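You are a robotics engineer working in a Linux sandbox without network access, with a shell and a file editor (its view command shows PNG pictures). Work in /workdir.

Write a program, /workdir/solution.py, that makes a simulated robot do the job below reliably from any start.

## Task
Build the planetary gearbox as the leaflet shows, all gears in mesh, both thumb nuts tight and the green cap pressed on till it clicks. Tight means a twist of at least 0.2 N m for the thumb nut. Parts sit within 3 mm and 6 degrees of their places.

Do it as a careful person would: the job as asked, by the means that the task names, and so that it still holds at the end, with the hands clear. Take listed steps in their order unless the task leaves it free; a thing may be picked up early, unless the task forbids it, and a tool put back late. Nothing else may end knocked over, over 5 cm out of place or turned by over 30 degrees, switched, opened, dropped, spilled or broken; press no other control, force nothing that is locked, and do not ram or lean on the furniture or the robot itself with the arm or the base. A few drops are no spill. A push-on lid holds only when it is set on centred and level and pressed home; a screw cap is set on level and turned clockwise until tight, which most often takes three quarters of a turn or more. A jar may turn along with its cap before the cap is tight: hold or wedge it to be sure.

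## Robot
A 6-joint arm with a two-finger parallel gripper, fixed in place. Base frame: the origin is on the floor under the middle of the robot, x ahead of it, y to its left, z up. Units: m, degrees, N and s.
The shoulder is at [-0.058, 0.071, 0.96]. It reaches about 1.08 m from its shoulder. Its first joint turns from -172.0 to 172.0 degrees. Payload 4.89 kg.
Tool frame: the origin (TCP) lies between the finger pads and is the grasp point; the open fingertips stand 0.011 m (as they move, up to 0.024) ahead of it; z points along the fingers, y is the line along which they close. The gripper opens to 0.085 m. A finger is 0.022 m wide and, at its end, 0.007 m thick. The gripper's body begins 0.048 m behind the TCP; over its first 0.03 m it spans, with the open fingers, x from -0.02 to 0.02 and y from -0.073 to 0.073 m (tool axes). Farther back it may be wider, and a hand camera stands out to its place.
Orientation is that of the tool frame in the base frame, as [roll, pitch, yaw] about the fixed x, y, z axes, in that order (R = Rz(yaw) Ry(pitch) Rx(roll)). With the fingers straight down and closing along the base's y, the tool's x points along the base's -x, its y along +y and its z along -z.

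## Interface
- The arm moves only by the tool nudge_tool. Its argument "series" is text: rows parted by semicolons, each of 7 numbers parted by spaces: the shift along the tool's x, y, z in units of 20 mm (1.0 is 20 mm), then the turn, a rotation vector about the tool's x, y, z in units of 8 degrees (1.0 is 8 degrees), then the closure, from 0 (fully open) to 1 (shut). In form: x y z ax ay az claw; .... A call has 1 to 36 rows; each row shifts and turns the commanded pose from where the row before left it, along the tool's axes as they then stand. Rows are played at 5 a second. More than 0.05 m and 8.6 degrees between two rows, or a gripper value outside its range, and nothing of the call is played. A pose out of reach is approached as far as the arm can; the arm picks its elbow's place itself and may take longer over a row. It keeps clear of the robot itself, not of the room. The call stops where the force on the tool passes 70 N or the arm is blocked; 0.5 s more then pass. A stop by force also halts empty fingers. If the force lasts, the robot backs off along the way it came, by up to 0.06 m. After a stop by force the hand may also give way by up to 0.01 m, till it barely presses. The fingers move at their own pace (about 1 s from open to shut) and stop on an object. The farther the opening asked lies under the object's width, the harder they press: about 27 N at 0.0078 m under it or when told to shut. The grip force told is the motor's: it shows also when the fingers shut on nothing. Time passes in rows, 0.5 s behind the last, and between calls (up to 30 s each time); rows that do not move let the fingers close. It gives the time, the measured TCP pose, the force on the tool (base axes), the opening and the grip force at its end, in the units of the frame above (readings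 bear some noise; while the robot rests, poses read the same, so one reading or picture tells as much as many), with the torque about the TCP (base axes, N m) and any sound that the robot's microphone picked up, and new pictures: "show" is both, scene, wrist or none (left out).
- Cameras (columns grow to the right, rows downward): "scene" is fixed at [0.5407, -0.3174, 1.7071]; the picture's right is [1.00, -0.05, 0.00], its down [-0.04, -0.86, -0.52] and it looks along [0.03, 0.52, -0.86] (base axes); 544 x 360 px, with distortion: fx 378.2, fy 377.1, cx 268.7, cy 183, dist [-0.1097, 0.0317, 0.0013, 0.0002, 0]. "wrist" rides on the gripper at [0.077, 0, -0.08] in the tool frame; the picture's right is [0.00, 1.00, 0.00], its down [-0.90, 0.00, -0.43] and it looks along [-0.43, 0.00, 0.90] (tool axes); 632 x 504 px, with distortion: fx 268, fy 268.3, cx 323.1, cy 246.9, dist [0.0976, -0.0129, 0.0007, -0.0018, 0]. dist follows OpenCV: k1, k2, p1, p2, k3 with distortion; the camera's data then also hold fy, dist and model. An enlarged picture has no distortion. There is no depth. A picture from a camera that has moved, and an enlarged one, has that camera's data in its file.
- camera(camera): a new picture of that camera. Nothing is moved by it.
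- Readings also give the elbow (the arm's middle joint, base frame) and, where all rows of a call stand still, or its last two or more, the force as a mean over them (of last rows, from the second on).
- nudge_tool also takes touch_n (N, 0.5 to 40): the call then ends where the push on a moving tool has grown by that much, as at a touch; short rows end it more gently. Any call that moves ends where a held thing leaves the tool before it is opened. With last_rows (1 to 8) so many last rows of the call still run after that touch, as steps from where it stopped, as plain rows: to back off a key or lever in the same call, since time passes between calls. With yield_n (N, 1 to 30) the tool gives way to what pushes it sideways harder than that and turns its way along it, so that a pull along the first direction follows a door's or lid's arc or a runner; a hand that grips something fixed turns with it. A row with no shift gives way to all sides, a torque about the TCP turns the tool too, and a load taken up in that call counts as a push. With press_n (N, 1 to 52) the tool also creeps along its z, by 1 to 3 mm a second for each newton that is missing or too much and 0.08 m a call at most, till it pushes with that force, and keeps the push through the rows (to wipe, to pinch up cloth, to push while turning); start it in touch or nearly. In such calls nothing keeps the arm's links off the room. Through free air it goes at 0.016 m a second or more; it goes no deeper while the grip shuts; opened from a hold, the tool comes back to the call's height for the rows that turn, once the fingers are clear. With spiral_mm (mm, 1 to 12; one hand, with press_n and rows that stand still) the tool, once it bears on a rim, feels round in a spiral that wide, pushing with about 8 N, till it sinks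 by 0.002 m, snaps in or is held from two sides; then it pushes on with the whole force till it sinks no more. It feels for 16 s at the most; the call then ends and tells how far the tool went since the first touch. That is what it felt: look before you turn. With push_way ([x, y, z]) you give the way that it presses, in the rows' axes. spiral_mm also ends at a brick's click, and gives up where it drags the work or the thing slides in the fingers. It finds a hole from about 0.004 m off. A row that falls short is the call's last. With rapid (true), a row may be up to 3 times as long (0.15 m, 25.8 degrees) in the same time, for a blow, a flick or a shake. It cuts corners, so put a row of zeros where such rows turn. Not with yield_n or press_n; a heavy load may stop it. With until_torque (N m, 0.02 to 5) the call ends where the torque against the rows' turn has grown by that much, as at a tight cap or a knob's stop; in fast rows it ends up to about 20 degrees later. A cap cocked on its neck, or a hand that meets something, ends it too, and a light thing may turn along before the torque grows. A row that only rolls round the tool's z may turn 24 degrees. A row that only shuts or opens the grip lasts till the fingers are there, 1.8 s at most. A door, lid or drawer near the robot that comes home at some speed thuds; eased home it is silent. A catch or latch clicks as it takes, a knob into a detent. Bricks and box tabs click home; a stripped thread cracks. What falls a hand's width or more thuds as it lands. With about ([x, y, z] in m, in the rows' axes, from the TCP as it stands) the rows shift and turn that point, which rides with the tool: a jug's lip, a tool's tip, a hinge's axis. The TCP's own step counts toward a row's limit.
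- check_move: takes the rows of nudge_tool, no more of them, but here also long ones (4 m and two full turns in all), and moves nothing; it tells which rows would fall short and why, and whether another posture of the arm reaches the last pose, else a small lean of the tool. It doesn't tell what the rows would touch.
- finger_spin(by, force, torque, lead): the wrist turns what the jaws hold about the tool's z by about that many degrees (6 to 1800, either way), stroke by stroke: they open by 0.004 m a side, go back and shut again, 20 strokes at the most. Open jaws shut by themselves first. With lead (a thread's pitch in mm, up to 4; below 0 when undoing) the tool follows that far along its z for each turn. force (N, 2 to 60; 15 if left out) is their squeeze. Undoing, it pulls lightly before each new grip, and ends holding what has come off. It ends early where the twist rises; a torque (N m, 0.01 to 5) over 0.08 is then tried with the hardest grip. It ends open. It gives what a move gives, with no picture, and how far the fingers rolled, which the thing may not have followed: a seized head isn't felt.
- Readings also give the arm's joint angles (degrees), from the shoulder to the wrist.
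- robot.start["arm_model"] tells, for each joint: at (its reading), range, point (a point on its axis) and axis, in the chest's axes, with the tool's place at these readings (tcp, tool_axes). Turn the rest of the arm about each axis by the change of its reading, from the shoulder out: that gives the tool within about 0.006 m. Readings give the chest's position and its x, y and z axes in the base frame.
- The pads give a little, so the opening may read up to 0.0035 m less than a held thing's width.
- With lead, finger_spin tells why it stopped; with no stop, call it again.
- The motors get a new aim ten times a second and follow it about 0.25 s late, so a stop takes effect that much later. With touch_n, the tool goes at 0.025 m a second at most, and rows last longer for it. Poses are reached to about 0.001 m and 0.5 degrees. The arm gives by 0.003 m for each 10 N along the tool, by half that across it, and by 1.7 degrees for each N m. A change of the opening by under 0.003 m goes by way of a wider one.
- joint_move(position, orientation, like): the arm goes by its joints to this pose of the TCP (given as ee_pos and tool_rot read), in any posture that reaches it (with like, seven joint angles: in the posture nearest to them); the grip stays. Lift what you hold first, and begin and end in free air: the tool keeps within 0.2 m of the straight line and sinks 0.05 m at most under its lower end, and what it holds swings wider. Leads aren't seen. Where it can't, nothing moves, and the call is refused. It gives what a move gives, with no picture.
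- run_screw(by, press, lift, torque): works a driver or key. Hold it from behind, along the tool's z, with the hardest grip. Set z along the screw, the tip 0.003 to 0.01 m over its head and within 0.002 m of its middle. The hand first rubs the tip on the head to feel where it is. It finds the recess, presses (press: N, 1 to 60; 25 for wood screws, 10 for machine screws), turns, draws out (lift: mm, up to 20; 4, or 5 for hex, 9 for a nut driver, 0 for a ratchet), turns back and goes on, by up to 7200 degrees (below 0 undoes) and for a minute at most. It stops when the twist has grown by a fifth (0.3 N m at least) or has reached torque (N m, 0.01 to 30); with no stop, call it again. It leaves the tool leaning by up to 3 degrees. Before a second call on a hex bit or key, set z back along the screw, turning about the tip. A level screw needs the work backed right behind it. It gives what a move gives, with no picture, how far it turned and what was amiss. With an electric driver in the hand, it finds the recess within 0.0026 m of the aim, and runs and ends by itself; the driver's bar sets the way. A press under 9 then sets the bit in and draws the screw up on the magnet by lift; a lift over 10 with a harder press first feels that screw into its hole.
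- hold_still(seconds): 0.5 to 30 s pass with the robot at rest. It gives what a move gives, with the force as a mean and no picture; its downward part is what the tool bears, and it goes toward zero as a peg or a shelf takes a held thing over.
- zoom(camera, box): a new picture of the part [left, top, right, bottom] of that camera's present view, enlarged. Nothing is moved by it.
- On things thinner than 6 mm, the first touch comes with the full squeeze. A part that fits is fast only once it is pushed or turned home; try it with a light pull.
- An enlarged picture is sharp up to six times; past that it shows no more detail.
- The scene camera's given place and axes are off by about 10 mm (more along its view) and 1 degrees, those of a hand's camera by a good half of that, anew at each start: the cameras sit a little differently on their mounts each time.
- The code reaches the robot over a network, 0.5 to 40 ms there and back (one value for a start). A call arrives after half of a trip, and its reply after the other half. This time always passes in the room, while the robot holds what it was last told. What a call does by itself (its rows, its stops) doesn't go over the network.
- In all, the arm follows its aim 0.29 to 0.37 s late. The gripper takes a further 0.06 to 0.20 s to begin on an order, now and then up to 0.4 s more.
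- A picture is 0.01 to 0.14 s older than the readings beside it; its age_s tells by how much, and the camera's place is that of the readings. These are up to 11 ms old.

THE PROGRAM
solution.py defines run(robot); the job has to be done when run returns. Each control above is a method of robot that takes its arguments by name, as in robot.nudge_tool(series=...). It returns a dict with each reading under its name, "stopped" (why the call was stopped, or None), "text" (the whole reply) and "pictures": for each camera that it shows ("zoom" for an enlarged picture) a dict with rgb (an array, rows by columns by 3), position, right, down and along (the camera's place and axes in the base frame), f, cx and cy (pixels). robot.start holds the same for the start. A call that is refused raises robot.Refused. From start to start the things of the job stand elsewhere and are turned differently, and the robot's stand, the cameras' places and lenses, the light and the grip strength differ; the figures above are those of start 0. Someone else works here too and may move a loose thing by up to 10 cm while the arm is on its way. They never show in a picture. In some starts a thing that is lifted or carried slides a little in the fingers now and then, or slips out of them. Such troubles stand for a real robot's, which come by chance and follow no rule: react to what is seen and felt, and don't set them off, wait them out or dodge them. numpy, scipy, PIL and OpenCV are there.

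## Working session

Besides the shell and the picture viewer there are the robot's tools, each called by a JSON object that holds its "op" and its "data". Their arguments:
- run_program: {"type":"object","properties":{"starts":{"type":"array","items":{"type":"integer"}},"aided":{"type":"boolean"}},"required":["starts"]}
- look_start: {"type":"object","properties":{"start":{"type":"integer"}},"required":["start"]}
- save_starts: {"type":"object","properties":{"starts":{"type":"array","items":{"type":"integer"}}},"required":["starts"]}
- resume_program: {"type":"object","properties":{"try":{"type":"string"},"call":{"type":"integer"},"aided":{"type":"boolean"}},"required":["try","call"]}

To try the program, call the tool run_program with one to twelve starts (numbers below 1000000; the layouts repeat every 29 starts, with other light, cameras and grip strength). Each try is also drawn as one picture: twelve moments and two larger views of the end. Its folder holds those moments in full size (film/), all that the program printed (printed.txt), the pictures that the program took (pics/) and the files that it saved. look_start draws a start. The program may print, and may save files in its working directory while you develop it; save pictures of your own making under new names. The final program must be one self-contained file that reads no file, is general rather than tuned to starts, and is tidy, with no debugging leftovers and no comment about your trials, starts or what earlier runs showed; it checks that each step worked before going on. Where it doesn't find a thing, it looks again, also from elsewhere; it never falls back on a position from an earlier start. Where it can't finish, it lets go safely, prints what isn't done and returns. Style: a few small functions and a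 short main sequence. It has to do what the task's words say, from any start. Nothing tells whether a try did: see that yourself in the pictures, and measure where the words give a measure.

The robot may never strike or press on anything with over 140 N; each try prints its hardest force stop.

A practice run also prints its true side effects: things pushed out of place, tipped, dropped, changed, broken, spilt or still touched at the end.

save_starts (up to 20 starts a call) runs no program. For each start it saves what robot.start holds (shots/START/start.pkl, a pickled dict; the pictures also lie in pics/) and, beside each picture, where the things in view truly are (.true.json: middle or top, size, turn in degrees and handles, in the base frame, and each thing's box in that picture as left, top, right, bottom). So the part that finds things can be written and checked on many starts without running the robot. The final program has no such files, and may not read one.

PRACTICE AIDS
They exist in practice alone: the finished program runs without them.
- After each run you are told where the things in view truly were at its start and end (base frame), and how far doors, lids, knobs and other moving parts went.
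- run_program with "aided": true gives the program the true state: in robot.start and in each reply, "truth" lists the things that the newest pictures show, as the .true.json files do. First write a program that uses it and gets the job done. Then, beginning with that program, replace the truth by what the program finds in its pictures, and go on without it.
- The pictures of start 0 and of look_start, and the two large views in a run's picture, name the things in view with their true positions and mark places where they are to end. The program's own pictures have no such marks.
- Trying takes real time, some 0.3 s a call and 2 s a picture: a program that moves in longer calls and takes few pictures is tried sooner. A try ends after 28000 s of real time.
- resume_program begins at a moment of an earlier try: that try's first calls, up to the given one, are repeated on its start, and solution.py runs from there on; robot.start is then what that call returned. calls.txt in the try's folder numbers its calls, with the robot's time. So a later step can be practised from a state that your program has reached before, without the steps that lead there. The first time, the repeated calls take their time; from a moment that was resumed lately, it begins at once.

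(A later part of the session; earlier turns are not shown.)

{"op": "run_program", "data": {"starts": [0,1,4,5,7,8,12,14], "aided": true}}

```text
start 0: the program ran to its end; ended at 37 s after 22 calls; force stops 0; side effects: none; picture: runs/006_start0/film.png
truly, at the start (base frame, m): gearbox base middle [0.613, 0.273, 0.785], turned -39.0 degrees; planet carrier middle [0.398, 0.587, 0.758], turned -120.0 degrees; short spacer middle [0.742, 0.35, 0.745], turned 7.0 degrees; short spacer middle [0.426, 0.229, 0.745], turned -129.0 degrees; ring gear middle [0.503, 0.477, 0.749], turned -45.0 degrees; planet gear middle [0.545, 0.631, 0.75], turned 22.0 degrees; planet gear middle [0.42, 0.359, 0.754], turned 158.0 degrees; planet gear middle [0.238, 0.366, 0.75], turned -2.0 degrees; sun gear middle [0.243, 0.522, 0.754], turned -86.0 degrees; planet carrier middle [0.793, -0.082, 0.758], turned -49.0 degrees; long spacer middle [0.723, -0.064, 0.753], turned 163.0 degrees; long spacer middle [0.823, 0.291, 0.749], turned 109.0 degrees; ring gear middle [0.817, 0.163, 0.749], turned -45.0 degrees; planet gear middle [0.904, -0.05, 0.75], turned 167.0 degrees; planet gear middle [0.667, 0.019, 0.754], turned -48.0 degrees; planet gear middle [1.031, 0.135, 0.75], turned -63.0 degrees
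truly, at the end (base frame, m): gearbox base middle [0.613, 0.273, 0.785], turned -39.0 degrees; short spacer middle [0.742, 0.35, 0.745], turned 7.0 degrees; short spacer middle [0.426, 0.229, 0.745], turned -129.0 degrees; ring gear middle [0.503, 0.477, 0.749], turned -45.0 degrees; planet gear middle [0.545, 0.631, 0.75], turned 22.0 degrees; planet gear middle [0.42, 0.359, 0.754], turned 158.0 degrees; planet gear middle [0.238, 0.366, 0.75], turned -2.0 degrees; sun gear middle [0.243, 0.522, 0.754], turned -86.0 degrees; planet carrier middle [0.793, -0.082, 0.758], turned -49.0 degrees; long spacer middle [0.723, -0.064, 0.753], turned 163.0 degrees; long spacer middle [0.823, 0.291, 0.749], turned 109.0 degrees; ring gear middle [0.817, 0.163, 0.749], turned -45.0 degrees; planet gear middle [0.904, -0.05, 0.75], turned 167.0 degrees; planet gear middle [0.667, 0.019, 0.754], turned -48.0 degrees; planet gear middle [1.031, 0.135, 0.75], turned -63.0 degrees; sun gear middle [0.75, -0.013, 0.758], turned 31.0 degrees
centre [570.63440431 259.28480119 750.        ] [802.09784201 362.68461606 750.        ] 11
0 [190. 493. 750.] (np.float64(0.6739647114762698), np.float64(-8.153843784708147e-15)) [59.9, -0.4, 0.0, 93.3, 93.1, 90.0, -0.1] [ 2.4  0.2 -0.1 -0.   0.2  0.1] 559.5
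1 [436. 604. 750.] (np.float64(0.8645297728008646), np.float64(1.4326248495289264e-14)) [47.0, 29.8, 0.0, 55.0, 84.7, 90.1, -0.5] [-2.6  4.1 -1.7  0.1 -0.1  0.2] 535.0
2 [682. 716. 750.] (np.float64(0.9283575132782493), np.float64(4.626055118034348e-15)) [41.0, 44.6, 0.0, 35.6, 95.1, 90.0, 0.1] [-1.4 -0.7 -1.5  0.   0.  -0. ] 557.4
3 [835. 379. 750.] (np.float64(0.9474859157740844), np.float64(2.8814317955052363e-15)) [17.2, 48.2, 0.0, 25.2, 79.3, 90.0, -0.1] [-3.8 -0.9  1.3  0.1  0.   0.2] 566.0
4 [988.  42. 750.] (np.float64(0.9439987991906269), np.float64(-5.546051926853372e-15)) [-5.7, 48.2, 0.0, 27.1, 87.2, 89.9, 0.0] [-3.   0.2  3.3 -0.1 -0.1 -0.1] 555.7
5 [742. -69. 750.] (np.float64(0.8382270623503204), np.float64(4.8535820496373795e-15)) [-16.9, 25.4, 0.0, 61.3, 86.6, 90.1, 0.2] [-0.5 -1.5  0.3  0.1 -0.1 -0.1] 564.5
6 [ 496. -181.  750.] (np.float64(0.6425711849624733), np.float64(-3.725987887226786e-15)) [-38.9, -4.7, 0.0, 97.3, 92.2, 90.0, 0.0] [-2.2 -1.  -0.5  0.  -0.3  0.1] 541.4
7 [343. 156. 750.] (np.float64(0.5376035223331298), np.float64(-6.103081670743728e-15)) [4.3, -27.7, 0.0, 113.8, 86.0, 89.7, -0.1] [ 0.7 -0.6 -2.6 -0.3  0.  -0. ] 538.4
8 [589. 268. 750.] (np.float64(0.7486730759851143), np.float64(5.163744933764298e-15)) [13.7, 12.1, 0.0, 79.5, 91.4, 89.9, 0.1] [-2.7 -0.3 -1.1 -0.1 -0.2 -0.2] 551.2

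start 1: the program ran to its end; ended at 37 s after 20 calls; force stops 0; side effects: none; picture: runs/006_start1/film.png
truly, at the start (base frame, m): gearbox base middle [0.674, 0.381, 0.785], turned 86.0 degrees; planet carrier middle [0.708, 0.725, 0.758], turned -90.0 degrees; short spacer middle [0.47, 0.404, 0.745], turned -96.0 degrees; short spacer middle [0.487, 0.66, 0.749], turned -68.0 degrees; ring gear middle [0.693, 0.582, 0.749], turned -90.0 degrees; planet gear middle [0.541, 0.417, 0.75], turned 103.0 degrees; planet gear middle [0.567, 0.514, 0.754], turned 86.0 degrees; planet gear middle [0.571, 0.677, 0.754], turned -104.0 degrees; sun gear middle [0.42, 0.712, 0.754], turned 166.0 degrees; planet carrier middle [0.601, -0.15, 0.754], turned 172.0 degrees; long spacer middle [0.773, 0.37, 0.749], turned -10.0 degrees; long spacer middle [0.465, 0.278, 0.749], turned 103.0 degrees; ring gear middle [0.688, 0.134, 0.749], turned -90.0 degrees; planet gear middle [0.499, 0.032, 0.754], turned -24.0 degrees; planet gear middle [0.649, 0.009, 0.754], turned -107.0 degrees; planet gear middle [0.592, 0.134, 0.754], turned -147.0 degrees
truly, at the end (base frame, m): gearbox base middle [0.674, 0.381, 0.785], turned 86.0 degrees; planet carrier middle [0.708, 0.725, 0.758], turned -90.0 degrees; short spacer middle [0.47, 0.404, 0.745], turned -96.0 degrees; short spacer middle [0.487, 0.66, 0.749], turned -68.0 degrees; ring gear middle [0.693, 0.582, 0.749], turned -90.0 degrees; planet gear middle [0.541, 0.417, 0.75], turned 103.0 degrees; planet gear middle [0.567, 0.514, 0.754], turned 86.0 degrees; planet gear middle [0.571, 0.677, 0.754], turned -104.0 degrees; sun gear middle [0.42, 0.712, 0.754], turned 166.0 degrees;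 planet carrier middle [0.601, -0.15, 0.754], turned 172.0 degrees; long spacer middle [0.773, 0.37, 0.749], turned -10.0 degrees; long spacer middle [0.465, 0.278, 0.749], turned 103.0 degrees; ring gear middle [0.688, 0.134, 0.749], turned -90.0 degrees; planet gear middle [0.499, 0.032, 0.754], turned -24.0 degrees; planet gear middle [0.649, 0.009, 0.754], turned -107.0 degrees; planet gear middle [0.592, 0.134, 0.754], turned -147.0 degrees
centre [682.61429605 309.47581503 750.        ] [605.42129146 137.63631801 750.        ] 9
0 [302. 543. 750.] (np.float64(0.7506199054846816), np.float64(4.5547188954320806e-15)) [53.0, 11.9, 0.0, 79.8, 91.9, 89.9, 0.2] [-1.  -1.1 -1.  -0.1  0.3 -0.2] 538.4
1 [548. 655. 750.] (np.float64(0.9360572811497149), np.float64(-3.4678705434004177e-15)) [43.9, 43.6, 0.0, 32.6, 79.2, 90.1, -0.1] [-0.  -0.2 -0.4  0.1 -0.1  0.1] 539.8
2 [794. 766. 750.] (np.float64(0.9423888040436942), np.float64(-2.226039210949268e-15)) [39.0, 49.6, 0.0, 30.9, 104.4, 90.0, 0.0] [ 1.3 -1.2 -1.4 -0.1 -0.   0.1] 593.5
3 [947. 429. 750.] (np.float64(0.9315536252582809), np.float64(-1.2689699309409708e-15)) [17.9, 45.6, 0.0, 34.8, 98.4, 89.8, -0.3] [-0.4  0.3  0.8 -0.3  0.1  0.2] 603.4
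4 [1100.   92.  750.] (np.float64(0.9586842121187455), np.float64(9.884852564355337e-15)) [-2.3, 53.4, 0.0, 22.0, 96.5, 90.2, 0.1] [-0.2  0.1 -0.3  0.1  0.1  0. ] 578.5
5 [854. -19. 750.] (np.float64(0.9487300344463648), np.float64(-1.163444272048192e-14)) [-11.2, 45.5, 0.0, 28.4, 74.0, 90.0, -0.1] [ 1.7  2.   0.3  0.   0.1 -0.1] 550.9
6 [ 608. -131.  750.] (np.float64(0.721377106245838), np.float64(2.295602832367939e-14)) [-27.4, 7.4, 0.0, 84.9, 92.2, 89.9, 0.0] [ 0.1  1.3 -0.4 -0.1 -0.1 -0.1] 566.3
7 [455. 206. 750.] (np.float64(0.6212663777831097), np.float64(-1.394322657145164e-14)) [10.2, -9.0, 0.0, 101.0, 92.1, 90.1, 0.0] [-0.8  0.   0.4  0.1  0.1  0.1] 546.3
8 [701. 318. 750.] (np.float64(0.8681233579572581), np.float64(1.3595223535813637e-14)) [15.5, 30.0, 0.0, 54.4, 84.3, 89.8, 0.0] [ 0.5 -0.2 -0.2 -0.2 -0.2 -0.1] 561.2

start 4: the program ran to its end; ended at 39 s after 22 calls; force stops 0; side effects: none; picture: runs/006_start4/film.png
truly, at the start (base frame, m): gearbox base middle [0.41, 0.212, 0.785], turned 159.0 degrees; planet carrier middle [0.268, 0.599, 0.758], turned -45.0 degrees; short spacer middle [0.407, 0.036, 0.745], turned -127.0 degrees; short spacer middle [0.225, 0.463, 0.749], turned -43.0 degrees; ring gear middle [0.36, 0.488, 0.749], turned -45.0 degrees; planet gear middle [0.58, 0.353, 0.75], turned 129.0 degrees; planet gear middle [0.486, 0.373, 0.75], turned -98.0 degrees; planet gear middle [0.109, 0.345, 0.75], turned 153.0 degrees; sun gear middle [0.208, 0.416, 0.758], turned -104.0 degrees; planet carrier middle [0.902, 0.151, 0.754], turned 31.0 degrees; long spacer middle [0.496, 0.085, 0.753], turned -86.0 degrees; long spacer middle [0.679, -0.088, 0.753], turned 125.0 degrees; ring gear middle [0.675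, 0.163, 0.749], turned -45.0 degrees; planet gear middle [0.654, -0.022, 0.754], turned -107.0 degrees; planet gear middle [0.476, -0.02, 0.75], turned 163.0 degrees; planet gear middle [0.539, 0.031, 0.754], turned -38.0 degrees
truly, at the end (base frame, m): gearbox base middle [0.41, 0.212, 0.785], turned 159.0 degrees; planet carrier middle [0.268, 0.599, 0.758], turned -45.0 degrees; short spacer middle [0.407, 0.036, 0.745], turned -127.0 degrees; short spacer middle [0.225, 0.463, 0.749], turned -43.0 degrees; ring gear middle [0.36, 0.488, 0.749], turned -45.0 degrees; planet gear middle [0.58, 0.353, 0.75], turned 129.0 degrees; planet gear middle [0.486, 0.373, 0.75], turned -98.0 degrees; planet gear middle [0.109, 0.345, 0.75], turned 153.0 degrees; sun gear middle [0.208, 0.416, 0.758], turned -104.0 degrees; planet carrier middle [0.902, 0.151, 0.754], turned 31.0 degrees; long spacer middle [0.496, 0.085, 0.753], turned -86.0 degrees; long spacer middle [0.679, -0.088, 0.753], turned 125.0 degrees; ring gear middle [0.675, 0.163, 0.749], turned -45.0 degrees; planet gear middle [0.654, -0.022, 0.754], turned -107.0 degrees; planet gear middle [0.476, -0.02, 0.75], turned 163.0 degrees; planet gear middle [0.539, 0.031, 0.754], turned -38.0 degrees
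centre [485.04583331 287.45900821 750.        ] [585.0398557  336.86376267 750.        ] 11
0 [ 81. 478. 750.] (np.float64(0.6480078704029841), np.float64(4.791225738208782e-15)) [71.2, -4.3, 0.0, 97.0, 92.7, 90.0, 0.0] [-0.2  0.3 -0.7 -0.   0.   0. ] 569.8
1 [314. 616. 750.] (np.float64(0.8191620203476121), np.float64(-3.9374653582317325e-15)) [56.0, 22.0, 0.0, 66.0, 88.1, 90.0, 0.0] [ 1.2  0.2  1.   0.  -0.  -0. ] 551.2
2 [546. 754. 750.] (np.float64(0.9467613693178443), np.float64(-6.49883029517405e-15)) [48.6, 47.0, 0.0, 28.4, 84.4, 89.9, -0.2] [ 0.9 -0.1  1.9 -0.1 -0.   0.1] 551.1
3 [735. 435. 750.] (np.float64(0.9580715064010136), np.float64(-6.675815399681079e-15)) [23.2, 49.4, 0.0, 21.2, 70.8, 89.7, -0.2] [-1.7 -1.5  0.6 -0.3  0.1  0.3] 577.0
4 [923. 117. 750.] (np.float64(0.9564693386558459), np.float64(-2.2250964805477235e-15)) [-1.2, 49.3, 0.0, 23.6, 79.0, 89.8, -0.2] [-0.3 -0.  -1.5 -0.2  0.1  0.1] 539.7
5 [691. -21. 750.] (np.float64(0.7852292503235784), np.float64(1.375726404728868e-15)) [-14.0, 17.3, 0.0, 73.0, 90.3, 89.9, 0.0] [-1.2 -1.9 -1.9 -0.1 -0.   0.1] 552.7
6 [ 459. -158.  750.] (np.float64(0.6084379729454433), np.float64(6.214566354834012e-15)) [-40.0, -11.5, 0.0, 103.4, 92.3, 89.8, -0.3] [-1.7 -0.2 -2.1 -0.2  0.4  0.2] 533.8
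7 [270. 160. 750.] (np.float64(0.5084052583316018), np.float64(-1.2825087445852638e-14)) [6.2, -37.8, 0.0, 117.9, 80.4, 89.9, -0.7] [-1.   1.8 -2.6 -0.1  0.3  0.1] 536.7
8 [502. 298. 750.] (np.float64(0.694463725261078), np.float64(1.235096920389276e-14)) [19.0, 3.1, 0.0, 89.6, 92.8, 90.0, -0.4] [ 0.3  3.6  0.   0.  -0.   0. ] 571.6

start 5: the program ran to its end; ended at 37 s after 20 calls; force stops 0; side effects: none; picture: runs/006_start5/film.png
truly, at the start (base frame, m): gearbox base middle [0.625, 0.362, 0.785], turned -45.0 degrees; planet carrier middle [0.342, 0.607, 0.758], turned 137.0 degrees; short spacer middle [0.418, 0.294, 0.745], turned 73.0 degrees; short spacer middle [0.533, 0.253, 0.745], turned 125.0 degrees; ring gear middle [0.493, 0.571, 0.749], turned -43.0 degrees; planet gear middle [0.41, 0.521, 0.754], turned -136.0 degrees; planet gear middle [0.384, 0.368, 0.754], turned 49.0 degrees; planet gear middle [0.65, 0.504, 0.75], turned -45.0 degrees; sun gear middle [0.212, 0.431, 0.754], turned 170.0 degrees; planet carrier middle [0.809, 0.056, 0.758], turned 110.0 degrees; long spacer middle [0.601, 0.247, 0.749], turned 98.0 degrees; long spacer middle [0.882, -0.056, 0.749], turned -92.0 degrees; ring gear middle [0.8, 0.219, 0.749], turned -41.0 degrees; planet gear middle [0.757, 0.371, 0.75], turned 42.0 degrees; planet gear middle [0.705, 0.452, 0.75], turned 152.0 degrees; planet gear middle [0.763, -0.038, 0.754], turned -81.0 degrees
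truly, at the end (base frame, m): gearbox base middle [0.625, 0.362, 0.785], turned -45.0 degrees; planet carrier middle [0.342, 0.607, 0.758], turned 137.0 degrees; short spacer middle [0.418, 0.294, 0.745], turned 73.0 degrees; short spacer middle [0.533, 0.253, 0.745], turned 125.0 degrees; ring gear middle [0.493, 0.571, 0.749], turned -43.0 degrees; planet gear middle [0.41, 0.521, 0.754], turned -136.0 degrees; planet gear middle [0.384, 0.368, 0.754], turned 49.0 degrees; planet gear middle [0.65, 0.504, 0.75], turned -45.0 degrees; sun gear middle [0.212, 0.431, 0.754], turned 170.0 degrees; planet carrier middle [0.809, 0.056, 0.758], turned 110.0 degrees; long spacer middle [0.601, 0.247, 0.749], turned 98.0 degrees; long spacer middle [0.882, -0.056, 0.749], turned -92.0 degrees; ring gear middle [0.8, 0.219, 0.749], turned -41.0 degrees; planet gear middle [0.757, 0.371, 0.75], turned 42.0 degrees; planet gear middle [0.705, 0.452, 0.75], turned 152.0 degrees; planet gear middle [0.763, -0.038, 0.754], turned -81.0 degrees
centre [631.69620753 338.57101296 750.        ] [677.95409929 460.37601979 750.        ] 9
0 [237. 547. 750.] (np.float64(0.7317251190785261), np.float64(-1.6616458950429075e-14)) [58.5, 9.5, 0.0, 82.4, 91.8, 90.0, -0.2] [-3.7  1.6  0.3 -0.   0.  -0. ] 549.4
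1 [475. 674. 750.] (np.float64(0.9461748832752611), np.float64(-4.0979196773603324e-16)) [48.8, 46.1, 0.0, 27.3, 73.4, 90.2, 0.3] [-1.4 -0.8  1.   0.2 -0.  -0.2] 539.8
2 [713. 802. 750.] (np.float64(0.9479440348976262), np.float64(1.292737528676918e-14)) [43.4, 50.3, 0.0, 27.7, 98.9, 89.7, 0.0] [ 0.1 -1.8  0.9 -0.3 -0.   0.1] 582.1
3 [887. 476. 750.] (np.float64(0.9347132080399693), np.float64(4.474316813318481e-15)) [21.8, 46.1, 0.0, 32.7, 93.9, 90.0, -0.4] [-2.5  0.4 -0.1  0.   0.2  0.4] 605.3
4 [1062.  149.  750.] (np.float64(0.9615913618151201), np.float64(3.7114411489431244e-15)) [0.7, 53.0, 0.0, 21.4, 92.6, 89.9, -0.2] [ 0.3  2.   0.4 -0.   0.3  0.1] 569.5
5 [824.  22. 750.] (np.float64(0.9182498629353549), np.float64(1.5596564363505876e-14)) [-8.5, 39.5, 0.0, 39.1, 78.5, 89.9, -0.2] [-1.8 -0.2 -0.5 -0.1 -0.   0.3] 541.3
6 [ 586. -106.  750.] (np.float64(0.6976034658166601), np.float64(-1.3523717419906487e-14)) [-25.8, 3.6, 0.0, 89.1, 92.8, 89.8, 0.0] [ 1.  -1.  -0.1 -0.2  0.1  0.1] 571.6
7 [411. 220. 750.] (np.float64(0.5978775442599282), np.float64(-9.667823382659549e-15)) [12.8, -13.8, 0.0, 104.7, 90.8, 89.8, -0.2] [ 1.   2.8  0.4 -0.2 -0.1 -0.3] 556.1
8 [649. 348. 750.] (np.float64(0.8372299785994297), np.float64(7.47537314804813e-15)) [19.2, 24.5, 0.0, 62.8, 87.6, 90.0, -0.2] [ 2.1  0.7 -0.6 -0.   0.2  0.1] 573.3

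start 7: the program ran to its end; ended at 37 s after 22 calls; force stops 0; side effects: none; picture: runs/006_start7/film.png
truly, at the start (base frame, m): gearbox base middle [0.655, 0.365, 0.785], turned -137.0 degrees; planet carrier middle [0.447, 0.695, 0.758], turned -45.0 degrees; short spacer middle [0.559, 0.416, 0.745], turned 110.0 degrees; short spacer middle [0.487, 0.281, 0.745], turned -69.0 degrees; ring gear middle [0.549, 0.597, 0.749], turned -45.0 degrees; planet gear middle [0.521, 0.373, 0.75], turned -153.0 degrees; planet gear middle [0.5, 0.48, 0.754], turned -57.0 degrees; planet gear middle [0.343, 0.404, 0.75], turned 53.0 degrees; sun gear middle [0.292, 0.561, 0.758], turned 142.0 degrees; planet carrier middle [1.082, 0.098, 0.754], turned -133.0 degrees; long spacer middle [0.79, 0.101, 0.753], turned -58.0 degrees; long spacer middle [0.642, 0.201, 0.753], turned -149.0 degrees; ring gear middle [0.843, 0.276, 0.749], turned -48.0 degrees; planet gear middle [0.915, -0.057, 0.75], turned -172.0 degrees; planet gear middle [0.683, 0.122, 0.754], turned -148.0 degrees; planet gear middle [0.833, 0.124, 0.754], turned 144.0 degrees
truly, at the end (base frame, m): gearbox base middle [0.655, 0.365, 0.785], turned -137.0 degrees; planet carrier middle [0.447, 0.695, 0.758], turned -45.0 degrees; short spacer middle [0.559, 0.416, 0.745], turned 110.0 degrees; short spacer middle [0.487, 0.281, 0.745], turned -69.0 degrees; ring gear middle [0.549, 0.597, 0.749], turned -45.0 degrees; planet gear middle [0.521, 0.373, 0.75], turned -153.0 degrees; planet gear middle [0.5, 0.48, 0.754], turned -57.0 degrees; planet gear middle [0.343, 0.404, 0.75], turned 53.0 degrees; sun gear middle [0.292, 0.561, 0.758], turned 142.0 degrees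; planet carrier middle [1.082, 0.098, 0.754], turned -133.0 degrees; long spacer middle [0.79, 0.101, 0.753], turned -58.0 degrees; long spacer middle [0.642, 0.201, 0.753], turned -149.0 degrees; ring gear middle [0.843, 0.276, 0.749], turned -48.0 degrees; planet gear middle [0.915, -0.057, 0.75], turned -172.0 degrees; planet gear middle [0.683, 0.122, 0.754], turned -148.0 degrees; planet gear middle [0.833, 0.124, 0.754], turned 144.0 degrees
centre [740.81767282 328.81024416 750.        ] [736.12871946 434.83509012 750.        ] 10
0 [362. 566. 750.] (np.float64(0.7949012079513588), np.float64(1.938949477585561e-14)) [49.8, 18.2, 0.0, 71.8, 90.2, 90.1, 0.1] [ 1.6  0.4 -1.3  0.1  0.2 -0.1] 538.3
1 [609. 675. 750.] (np.float64(0.9555175628177965), np.float64(-7.686364226471368e-15)) [42.0, 49.6, 0.0, 22.7, 78.3, 90.0, 0.0] [-1.1  0.1  0.6 -0.   0.   0.1] 538.2
2 [856. 785. 750.] (np.float64(0.9696212212915805), np.float64(1.0741679355159268e-14)) [37.7, 60.0, 0.0, 12.1, 99.0, 89.9, 0.0] [-1.1 -0.3  1.3 -0.1  0.  -0. ] 603.4
3 [1006.  446.  750.] (np.float64(0.9612313654737843), np.float64(2.919840444969661e-15)) [17.9, 54.4, 0.0, 20.0, 95.7, 89.8, -0.2] [-1.3 -0.2  0.1 -0.2  0.2  0.2] 607.4
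4 [1156.  108.  750.] (np.float64(0.9518199467423288), np.float64(-6.03302897651736e-15)) [-1.4, 52.9, 0.0, 26.2, 106.3, 90.1, -0.2] [-0.6  1.3  0.   0.1  0.3  0.1] 593.6
5 [909.  -1. 750.] (np.float64(0.9335488078870097), np.float64(3.4876534161934374e-16)) [-9.2, 43.4, 0.0, 33.8, 83.3, 89.9, -0.1] [-0.6  0.5  1.3 -0.1  0.1  0.1] 546.1
6 [ 662. -111.  750.] (np.float64(0.7673609816960381), np.float64(8.509822561096599e-15)) [-23.0, 14.3, 0.0, 76.3, 90.8, 89.9, 0.0] [ 0.  -0.7  1.5 -0.1  0.1 -0. ] 580.5
7 [512. 227. 750.] (np.float64(0.6711164265119384), np.float64(-1.635842375483984e-14)) [11.1, -0.3, 0.0, 93.0, 92.6, 89.9, -0.2] [-0.9  1.4  0.4 -0.1 -0.1  0.1] 548.0
8 [759. 337. 750.] (np.float64(0.930256698721783), np.float64(-6.980516831063485e-15)) [15.8, 41.3, 0.0, 35.5, 77.0, 90.1, 0.1] [ 0.9  0.7  2.8  0.1  0.2 -0.1] 561.2

start 8: the program ran to its end; ended at 36 s after 22 calls; force stops 0; side effects: none; picture: runs/006_start8/film.png
truly, at the start (base frame, m): gearbox base middle [0.621, 0.352, 0.785], turned -45.0 degrees; planet carrier middle [0.539, 0.69, 0.754], turned -36.0 degrees; short spacer middle [0.45, 0.679, 0.749], turned 57.0 degrees; short spacer middle [0.479, 0.454, 0.749], turned -2.0 degrees; ring gear middle [0.506, 0.563, 0.749], turned -46.0 degrees; planet gear middle [0.519, 0.309, 0.75], turned -146.0 degrees; planet gear middle [0.386, 0.464, 0.754], turned -32.0 degrees; planet gear middle [0.455, 0.288, 0.75], turned 17.0 degrees; sun gear middle [0.389, 0.671, 0.758], turned 117.0 degrees; planet carrier middle [0.965, -0.003, 0.754], turned -179.0 degrees; long spacer middle [0.472, 0.211, 0.749], turned -131.0 degrees; long spacer middle [0.698, -0.022, 0.749], turned 34.0 degrees; ring gear middle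 [0.817, 0.234, 0.749], turned -45.0 degrees; planet gear middle [0.563, 0.202, 0.75], turned -76.0 degrees; planet gear middle [0.71, 0.173, 0.754], turned 160.0 degrees; planet gear middle [0.707, 0.447, 0.75], turned -23.0 degrees
truly, at the end (base frame, m): gearbox base middle [0.621, 0.352, 0.785], turned -45.0 degrees; planet carrier middle [0.539, 0.69, 0.754], turned -36.0 degrees; short spacer middle [0.45, 0.679, 0.749], turned 57.0 degrees; short spacer middle [0.479, 0.454, 0.749], turned -2.0 degrees; ring gear middle [0.506, 0.563, 0.749], turned -46.0 degrees; planet gear middle [0.519, 0.309, 0.75], turned -146.0 degrees; planet gear middle [0.386, 0.464, 0.754], turned -32.0 degrees; planet gear middle [0.455, 0.288, 0.75], turned 17.0 degrees; sun gear middle [0.389, 0.671, 0.758], turned 117.0 degrees; planet carrier middle [0.965, -0.003, 0.754], turned -179.0 degrees; long spacer middle [0.472, 0.211, 0.749], turned -131.0 degrees; long spacer middle [0.698, -0.022, 0.749], turned 34.0 degrees; ring gear middle [0.817, 0.234, 0.749], turned -45.0 degrees; planet gear middle [0.563, 0.202, 0.75], turned -76.0 degrees; planet gear middle [0.71, 0.173, 0.754], turned 160.0 degrees; planet gear middle [0.707, 0.447, 0.75], turned -23.0 degrees
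centre [617.82533786 380.73782403 750.        ] [542.27114582 346.68657366 750.        ] 6
0 [211. 565. 750.] (np.float64(0.7409540908277176), np.float64(-7.420780458830359e-15)) [61.7, 10.3, 0.0, 81.2, 91.4, 90.2, 0.1] [ 1.3  1.7  1.6  0.2 -0.1 -0.2] 568.1
1 [441. 706. 750.] (np.float64(0.9575704724919205), np.float64(-9.209816412754396e-15)) [52.1, 49.0, 0.0, 22.0, 71.1, 89.8, 0.0] [-0.5 -0.9 -0.5 -0.2  0.  -0.1] 541.5
2 [671. 848. 750.] (np.float64(0.9600394370529434), np.float64(-4.60031199474438e-14)) [46.9, 53.5, 0.0, 22.0, 96.6, 90.3, 0.1] [ 1.1  0.3 -1.2  0.2  0.1 -0.1] 580.2
3 [865. 533. 750.] (np.float64(0.9463203633133453), np.float64(7.031113016608217e-15)) [25.5, 47.8, 0.0, 29.4, 92.4, 89.9, 0.0] [ 1.4 -0.2  2.4 -0.1  0.2 -0. ] 603.3
4 [1059.  218.  750.] (np.float64(0.9357124646832344), np.float64(-1.4415669503031448e-14)) [4.9, 47.5, 0.0, 33.0, 101.4, 90.0, 0.0] [ 0.5 -1.  -1.1  0.1 -0.1  0.1] 584.0
5 [829.  76. 750.] (np.float64(0.926828317573412), np.float64(-3.515166988752533e-15)) [-4.3, 39.9, 0.0, 38.6, 78.7, 90.0, 0.1] [ 3.8 -0.6 -2.1 -0.   0.1  0. ] 543.1
6 [599. -65. 750.] (np.float64(0.703319621724108), np.float64(-7.357973693649695e-16)) [-21.5, 4.4, 0.0, 88.4, 92.7, 89.8, 0.1] [ 2.   1.3 -1.7 -0.2 -0.2 -0.4] 584.4
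7 [405. 250. 750.] (np.float64(0.6060964248801777), np.float64(-7.3895520789638e-15)) [17.9, -12.0, 0.0, 103.8, 91.8, 90.1, 0.4] [ 1.4 -1.8 -2.3  0.1 -0.  -0. ] 566.3
8 [635. 391. 750.] (np.float64(0.8481263398340365), np.float64(-7.637477327437867e-16)) [22.8, 26.6, 0.0, 59.7, 86.5, 90.0, -0.2] [-0.5  3.7 -0.6  0.   0.2 -0.1] 580.6

start 12: the program ran to its end; ended at 37 s after 20 calls; force stops 0; side effects: none; picture: runs/006_start12/film.png
truly, at the start (base frame, m): gearbox base middle [0.544, 0.339, 0.785], turned 127.0 degrees; planet carrier middle [0.376, 0.695, 0.758], turned -45.0 degrees; short spacer middle [0.259, 0.504, 0.749], turned -15.0 degrees; short spacer middle [0.255, 0.554, 0.749], turned -19.0 degrees; ring gear middle [0.467, 0.583, 0.749], turned -45.0 degrees; planet gear middle [0.433, 0.448, 0.754], turned 172.0 degrees; planet gear middle [0.541, 0.707, 0.75], turned -37.0 degrees; planet gear middle [0.284, 0.357, 0.75], turned 24.0 degrees; sun gear middle [0.333, 0.558, 0.758], turned 127.0 degrees; planet carrier middle [0.738, 0.029, 0.758], turned 175.0 degrees; long spacer middle [0.491, 0.224, 0.749], turned 81.0 degrees; long spacer middle [0.659, 0.076, 0.753], turned -169.0 degrees; ring gear middle [0.777, 0.276, 0.749], turned -44.0 degrees; planet gear middle [0.948, 0.078, 0.75], turned -109.0 degrees; planet gear middle [0.779, 0.119, 0.754], turned -122.0 degrees; planet gear middle [0.608, 0.134, 0.754], turned -40.0 degrees
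truly, at the end (base frame, m): gearbox base middle [0.544, 0.339, 0.785], turned 127.0 degrees; planet carrier middle [0.376, 0.695, 0.758], turned -45.0 degrees; short spacer middle [0.259, 0.504, 0.749], turned -15.0 degrees; short spacer middle [0.255, 0.554, 0.749], turned -19.0 degrees; ring gear middle [0.467, 0.583, 0.749], turned -45.0 degrees; planet gear middle [0.433, 0.448, 0.754], turned 172.0 degrees; planet gear middle [0.541, 0.707, 0.75], turned -37.0 degrees; planet gear middle [0.284, 0.357, 0.75], turned 24.0 degrees; sun gear middle [0.333, 0.558, 0.758], turned 127.0 degrees; long spacer middle [0.491, 0.224, 0.749], turned 81.0 degrees; long spacer middle [0.659, 0.076, 0.753], turned -169.0 degrees; ring gear middle [0.777, 0.276, 0.749], turned -44.0 degrees; planet gear middle [0.948, 0.078, 0.75], turned -109.0 degrees; planet gear middle [0.779, 0.119, 0.754], turned -122.0 degrees; planet gear middle [0.608, 0.134, 0.754], turned -40.0 degrees; sun gear middle [0.86, 0.128, 0.758], turned 61.0 degrees
centre [625.85647212 410.68861637 750.        ] [805.75396003 449.47222901 750.        ] 12
0 [214. 583. 750.] (np.float64(0.7582074445969105), np.float64(4.830880292816439e-15)) [62.4, 13.1, 0.0, 78.3, 91.5, 90.0, 0.3] [-1.  -0.1 -0.9  0.   0.2 -0.4] 559.5
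1 [440. 731. 750.] (np.float64(0.9434307484039449), np.float64(-1.7641598436316878e-14)) [53.1, 45.2, 0.0, 29.8, 78.0, 89.9, 0.1] [ 0.1  0.7 -0.4 -0.1  0.  -0.2] 543.0
2 [665. 879. 750.] (np.float64(0.9492905276035689), np.float64(7.697089795733525e-15)) [48.2, 51.9, 0.0, 26.3, 102.3, 89.9, 0.0] [-1.5 -0.3 -0.  -0.1  0.1 -0. ] 587.9
3 [868. 570. 750.] (np.float64(0.9356145020352257), np.float64(-9.238016694144152e-15)) [27.3, 46.4, 0.0, 33.4, 97.9, 90.1, -0.1] [0.2 1.3 1.1 0.1 0.1 0. ] 603.3
4 [1071.  260.  750.] (np.float64(0.9594493746634664), np.float64(5.151225340018522e-15)) [7.0, 53.2, 0.0, 22.3, 96.6, 90.0, -0.1] [ 0.6  1.1  0.6 -0.   0.1  0. ] 584.0
5 [846. 112. 750.] (np.float64(0.9484358355295996), np.float64(9.053812499143027e-15)) [-1.6, 45.6, 0.0, 28.4, 73.9, 90.1, 0.2] [ 2.3  0.4 -0.1  0.1 -0.1 -0.2] 541.5
6 [620. -36. 750.] (np.float64(0.7194571658235704), np.float64(2.222671070906358e-15)) [-17.7, 6.9, 0.0, 85.4, 92.2, 89.8, 0.1] [ 2.2  1.   0.5 -0.2 -0.1 -0.2] 568.1
7 [417. 274. 750.] (np.float64(0.6244719710024285), np.float64(-7.448123878269535e-15)) [20.4, -8.6, 0.0, 100.8, 92.4, 90.3, 0.5] [ 0.9 -0.6 -0.6  0.3  0.2 -0.2] 573.3
8 [643. 422. 750.] (np.float64(0.8720490146658544), np.float64(1.3908506569492674e-14)) [25.1, 30.6, 0.0, 53.6, 84.2, 90.0, 0.5] [ 0.4  0.2 -0.8  0.   0.  -0.5] 573.3

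start 14: the program ran to its end; ended at 44 s after 23 calls; force stops 0; side effects: none; picture: runs/006_start14/film.png
truly, at the start (base frame, m): gearbox base middle [0.733, -0.289, 0.785], turned -146.0 degrees; planet carrier middle [1.033, -0.075, 0.758], turned -97.0 degrees; short spacer middle [0.564, -0.194, 0.745], turned 162.0 degrees; short spacer middle [0.773, -0.033, 0.749], turned 138.0 degrees; ring gear middle [0.902, -0.149, 0.749], turned -135.0 degrees; planet gear middle [0.865, 0.018, 0.754], turned -134.0 degrees; planet gear middle [0.682, -0.174, 0.75], turned 96.0 degrees; planet gear middle [0.733, -0.062, 0.754], turned -45.0 degrees; sun gear middle [0.708, 0.046, 0.754], turned -47.0 degrees; planet carrier middle [0.43, -0.338, 0.758], turned -14.0 degrees; long spacer middle [0.346, -0.381, 0.753], turned -133.0 degrees; long spacer middle [0.44, -0.465, 0.753], turned 131.0 degrees; ring gear middle [0.586, -0.468, 0.749], turned -135.0 degrees; planet gear middle [0.534, -0.146, 0.75], turned 130.0 degrees; planet gear middle [0.357, -0.463, 0.754], turned -25.0 degrees; planet gear middle [0.524, -0.395, 0.754], turned -180.0 degrees
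truly, at the end (base frame, m): gearbox base middle [0.733, -0.289, 0.785], turned -146.0 degrees; planet carrier middle [1.033, -0.075, 0.758], turned -97.0 degrees; short spacer middle [0.564, -0.194, 0.745], turned 162.0 degrees; short spacer middle [0.773, -0.033, 0.749], turned 138.0 degrees; ring gear middle [0.902, -0.149, 0.749], turned -135.0 degrees; planet gear middle [0.865, 0.018, 0.754], turned -134.0 degrees; planet gear middle [0.682, -0.174, 0.75], turned 96.0 degrees; planet gear middle [0.733, -0.062, 0.754], turned -45.0 degrees; sun gear middle [0.708, 0.046, 0.754], turned -47.0 degrees; planet carrier middle [0.43, -0.338, 0.758], turned -14.0 degrees; long spacer middle [0.346, -0.381, 0.753], turned -133.0 degrees; long spacer middle [0.44, -0.465, 0.753], turned 131.0 degrees; ring gear middle [0.586, -0.468, 0.749], turned -135.0 degrees; planet gear middle [0.534, -0.146, 0.75], turned 130.0 degrees; planet gear middle [0.357, -0.463, 0.754], turned -25.0 degrees; planet gear middle [0.524, -0.395, 0.754], turned -180.0 degrees
centre [ 757.96849086 -353.39023232  750.        ] [ 803.99745886 -130.79256766  750.        ] 14
0 [688.  88. 750.] (np.float64(0.7877192859623858), np.float64(1.773089843893255e-14)) [-4.2, 17.5, 0.0, 72.7, 90.0, 89.9, 0.2] [ 0.9 -1.2 -2.3 -0.1 -0.2 -0.1] 540.0
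1 [932. -26. 750.] (np.float64(0.9583510266464154), np.float64(3.820488599359688e-14)) [-10.6, 49.8, 0.0, 22.4, 78.3, 89.9, 0.0] [-0.1  0.1 -0.3 -0.1  0.1 -0. ] 549.3
2 [1177. -141.  750.] (np.float64(0.9451942421994944), np.float64(3.2341424124792545e-14)) [-14.0, 52.3, 0.0, 28.9, 111.1, 89.9, -0.2] [ 0.3 -0.2 -0.4 -0.1 -0.1  0.2] 635.4
3 [1021. -476.  750.] (np.float64(0.954558011803109), np.float64(5.378906190121715e-14)) [-33.4, 53.7, 0.0, 22.7, 100.4, 90.1, 0.2] [-2.2 -1.8  1.   0.   0.1 -0.1] 599.5
4 [ 864. -811.  750.] (np.float64(0.963425220867523), np.float64(5.074598110919583e-14)) [-52.1, 57.9, 0.0, 18.4, 106.3, 89.7, -0.2] [-0.5  0.1 -1.  -0.2  0.1  0.1] 613.7
5 [ 620. -697.  750.] (np.float64(0.9440348523782753), np.float64(-9.223093212849852e-15)) [-59.7, 46.1, 0.0, 30.3, 85.7, 90.0, 0.0] [ 0.8 -2.1 -0.3 -0.   0.2  0.2] 566.0
6 [ 375. -583.  750.] (np.float64(0.8158546281890938), np.float64(7.7937718321723e-15)) [-73.3, 21.6, 0.0, 66.8, 88.5, 90.1, -0.4] [0.2 0.8 0.  0.1 0.1 0.3] 562.9
7 [ 531. -248.  750.] (np.float64(0.69396534376848), np.float64(1.9858554297250086e-16)) [-42.2, 3.3, 0.0, 89.4, 92.5, 89.9, 0.0] [ 0.6 -0.9 -0.2 -0.1 -0.2  0.1] 541.5
8 [ 776. -362.  750.] (np.float64(0.9575781284106237), np.float64(1.1313221006143235e-15)) [-36.3, 49.5, 0.0, 21.0, 70.6, 90.1, 0.3] [-1.6 -1.1  0.4  0.1 -0.  -0.2] 541.4
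```

```bash
cd /workdir; ls runs
```

```text
002_start0
003_start0
004_start0
005_start0
006_start0
006_start1
006_start12
006_start14
006_start4
006_start5
006_start7
006_start8
```

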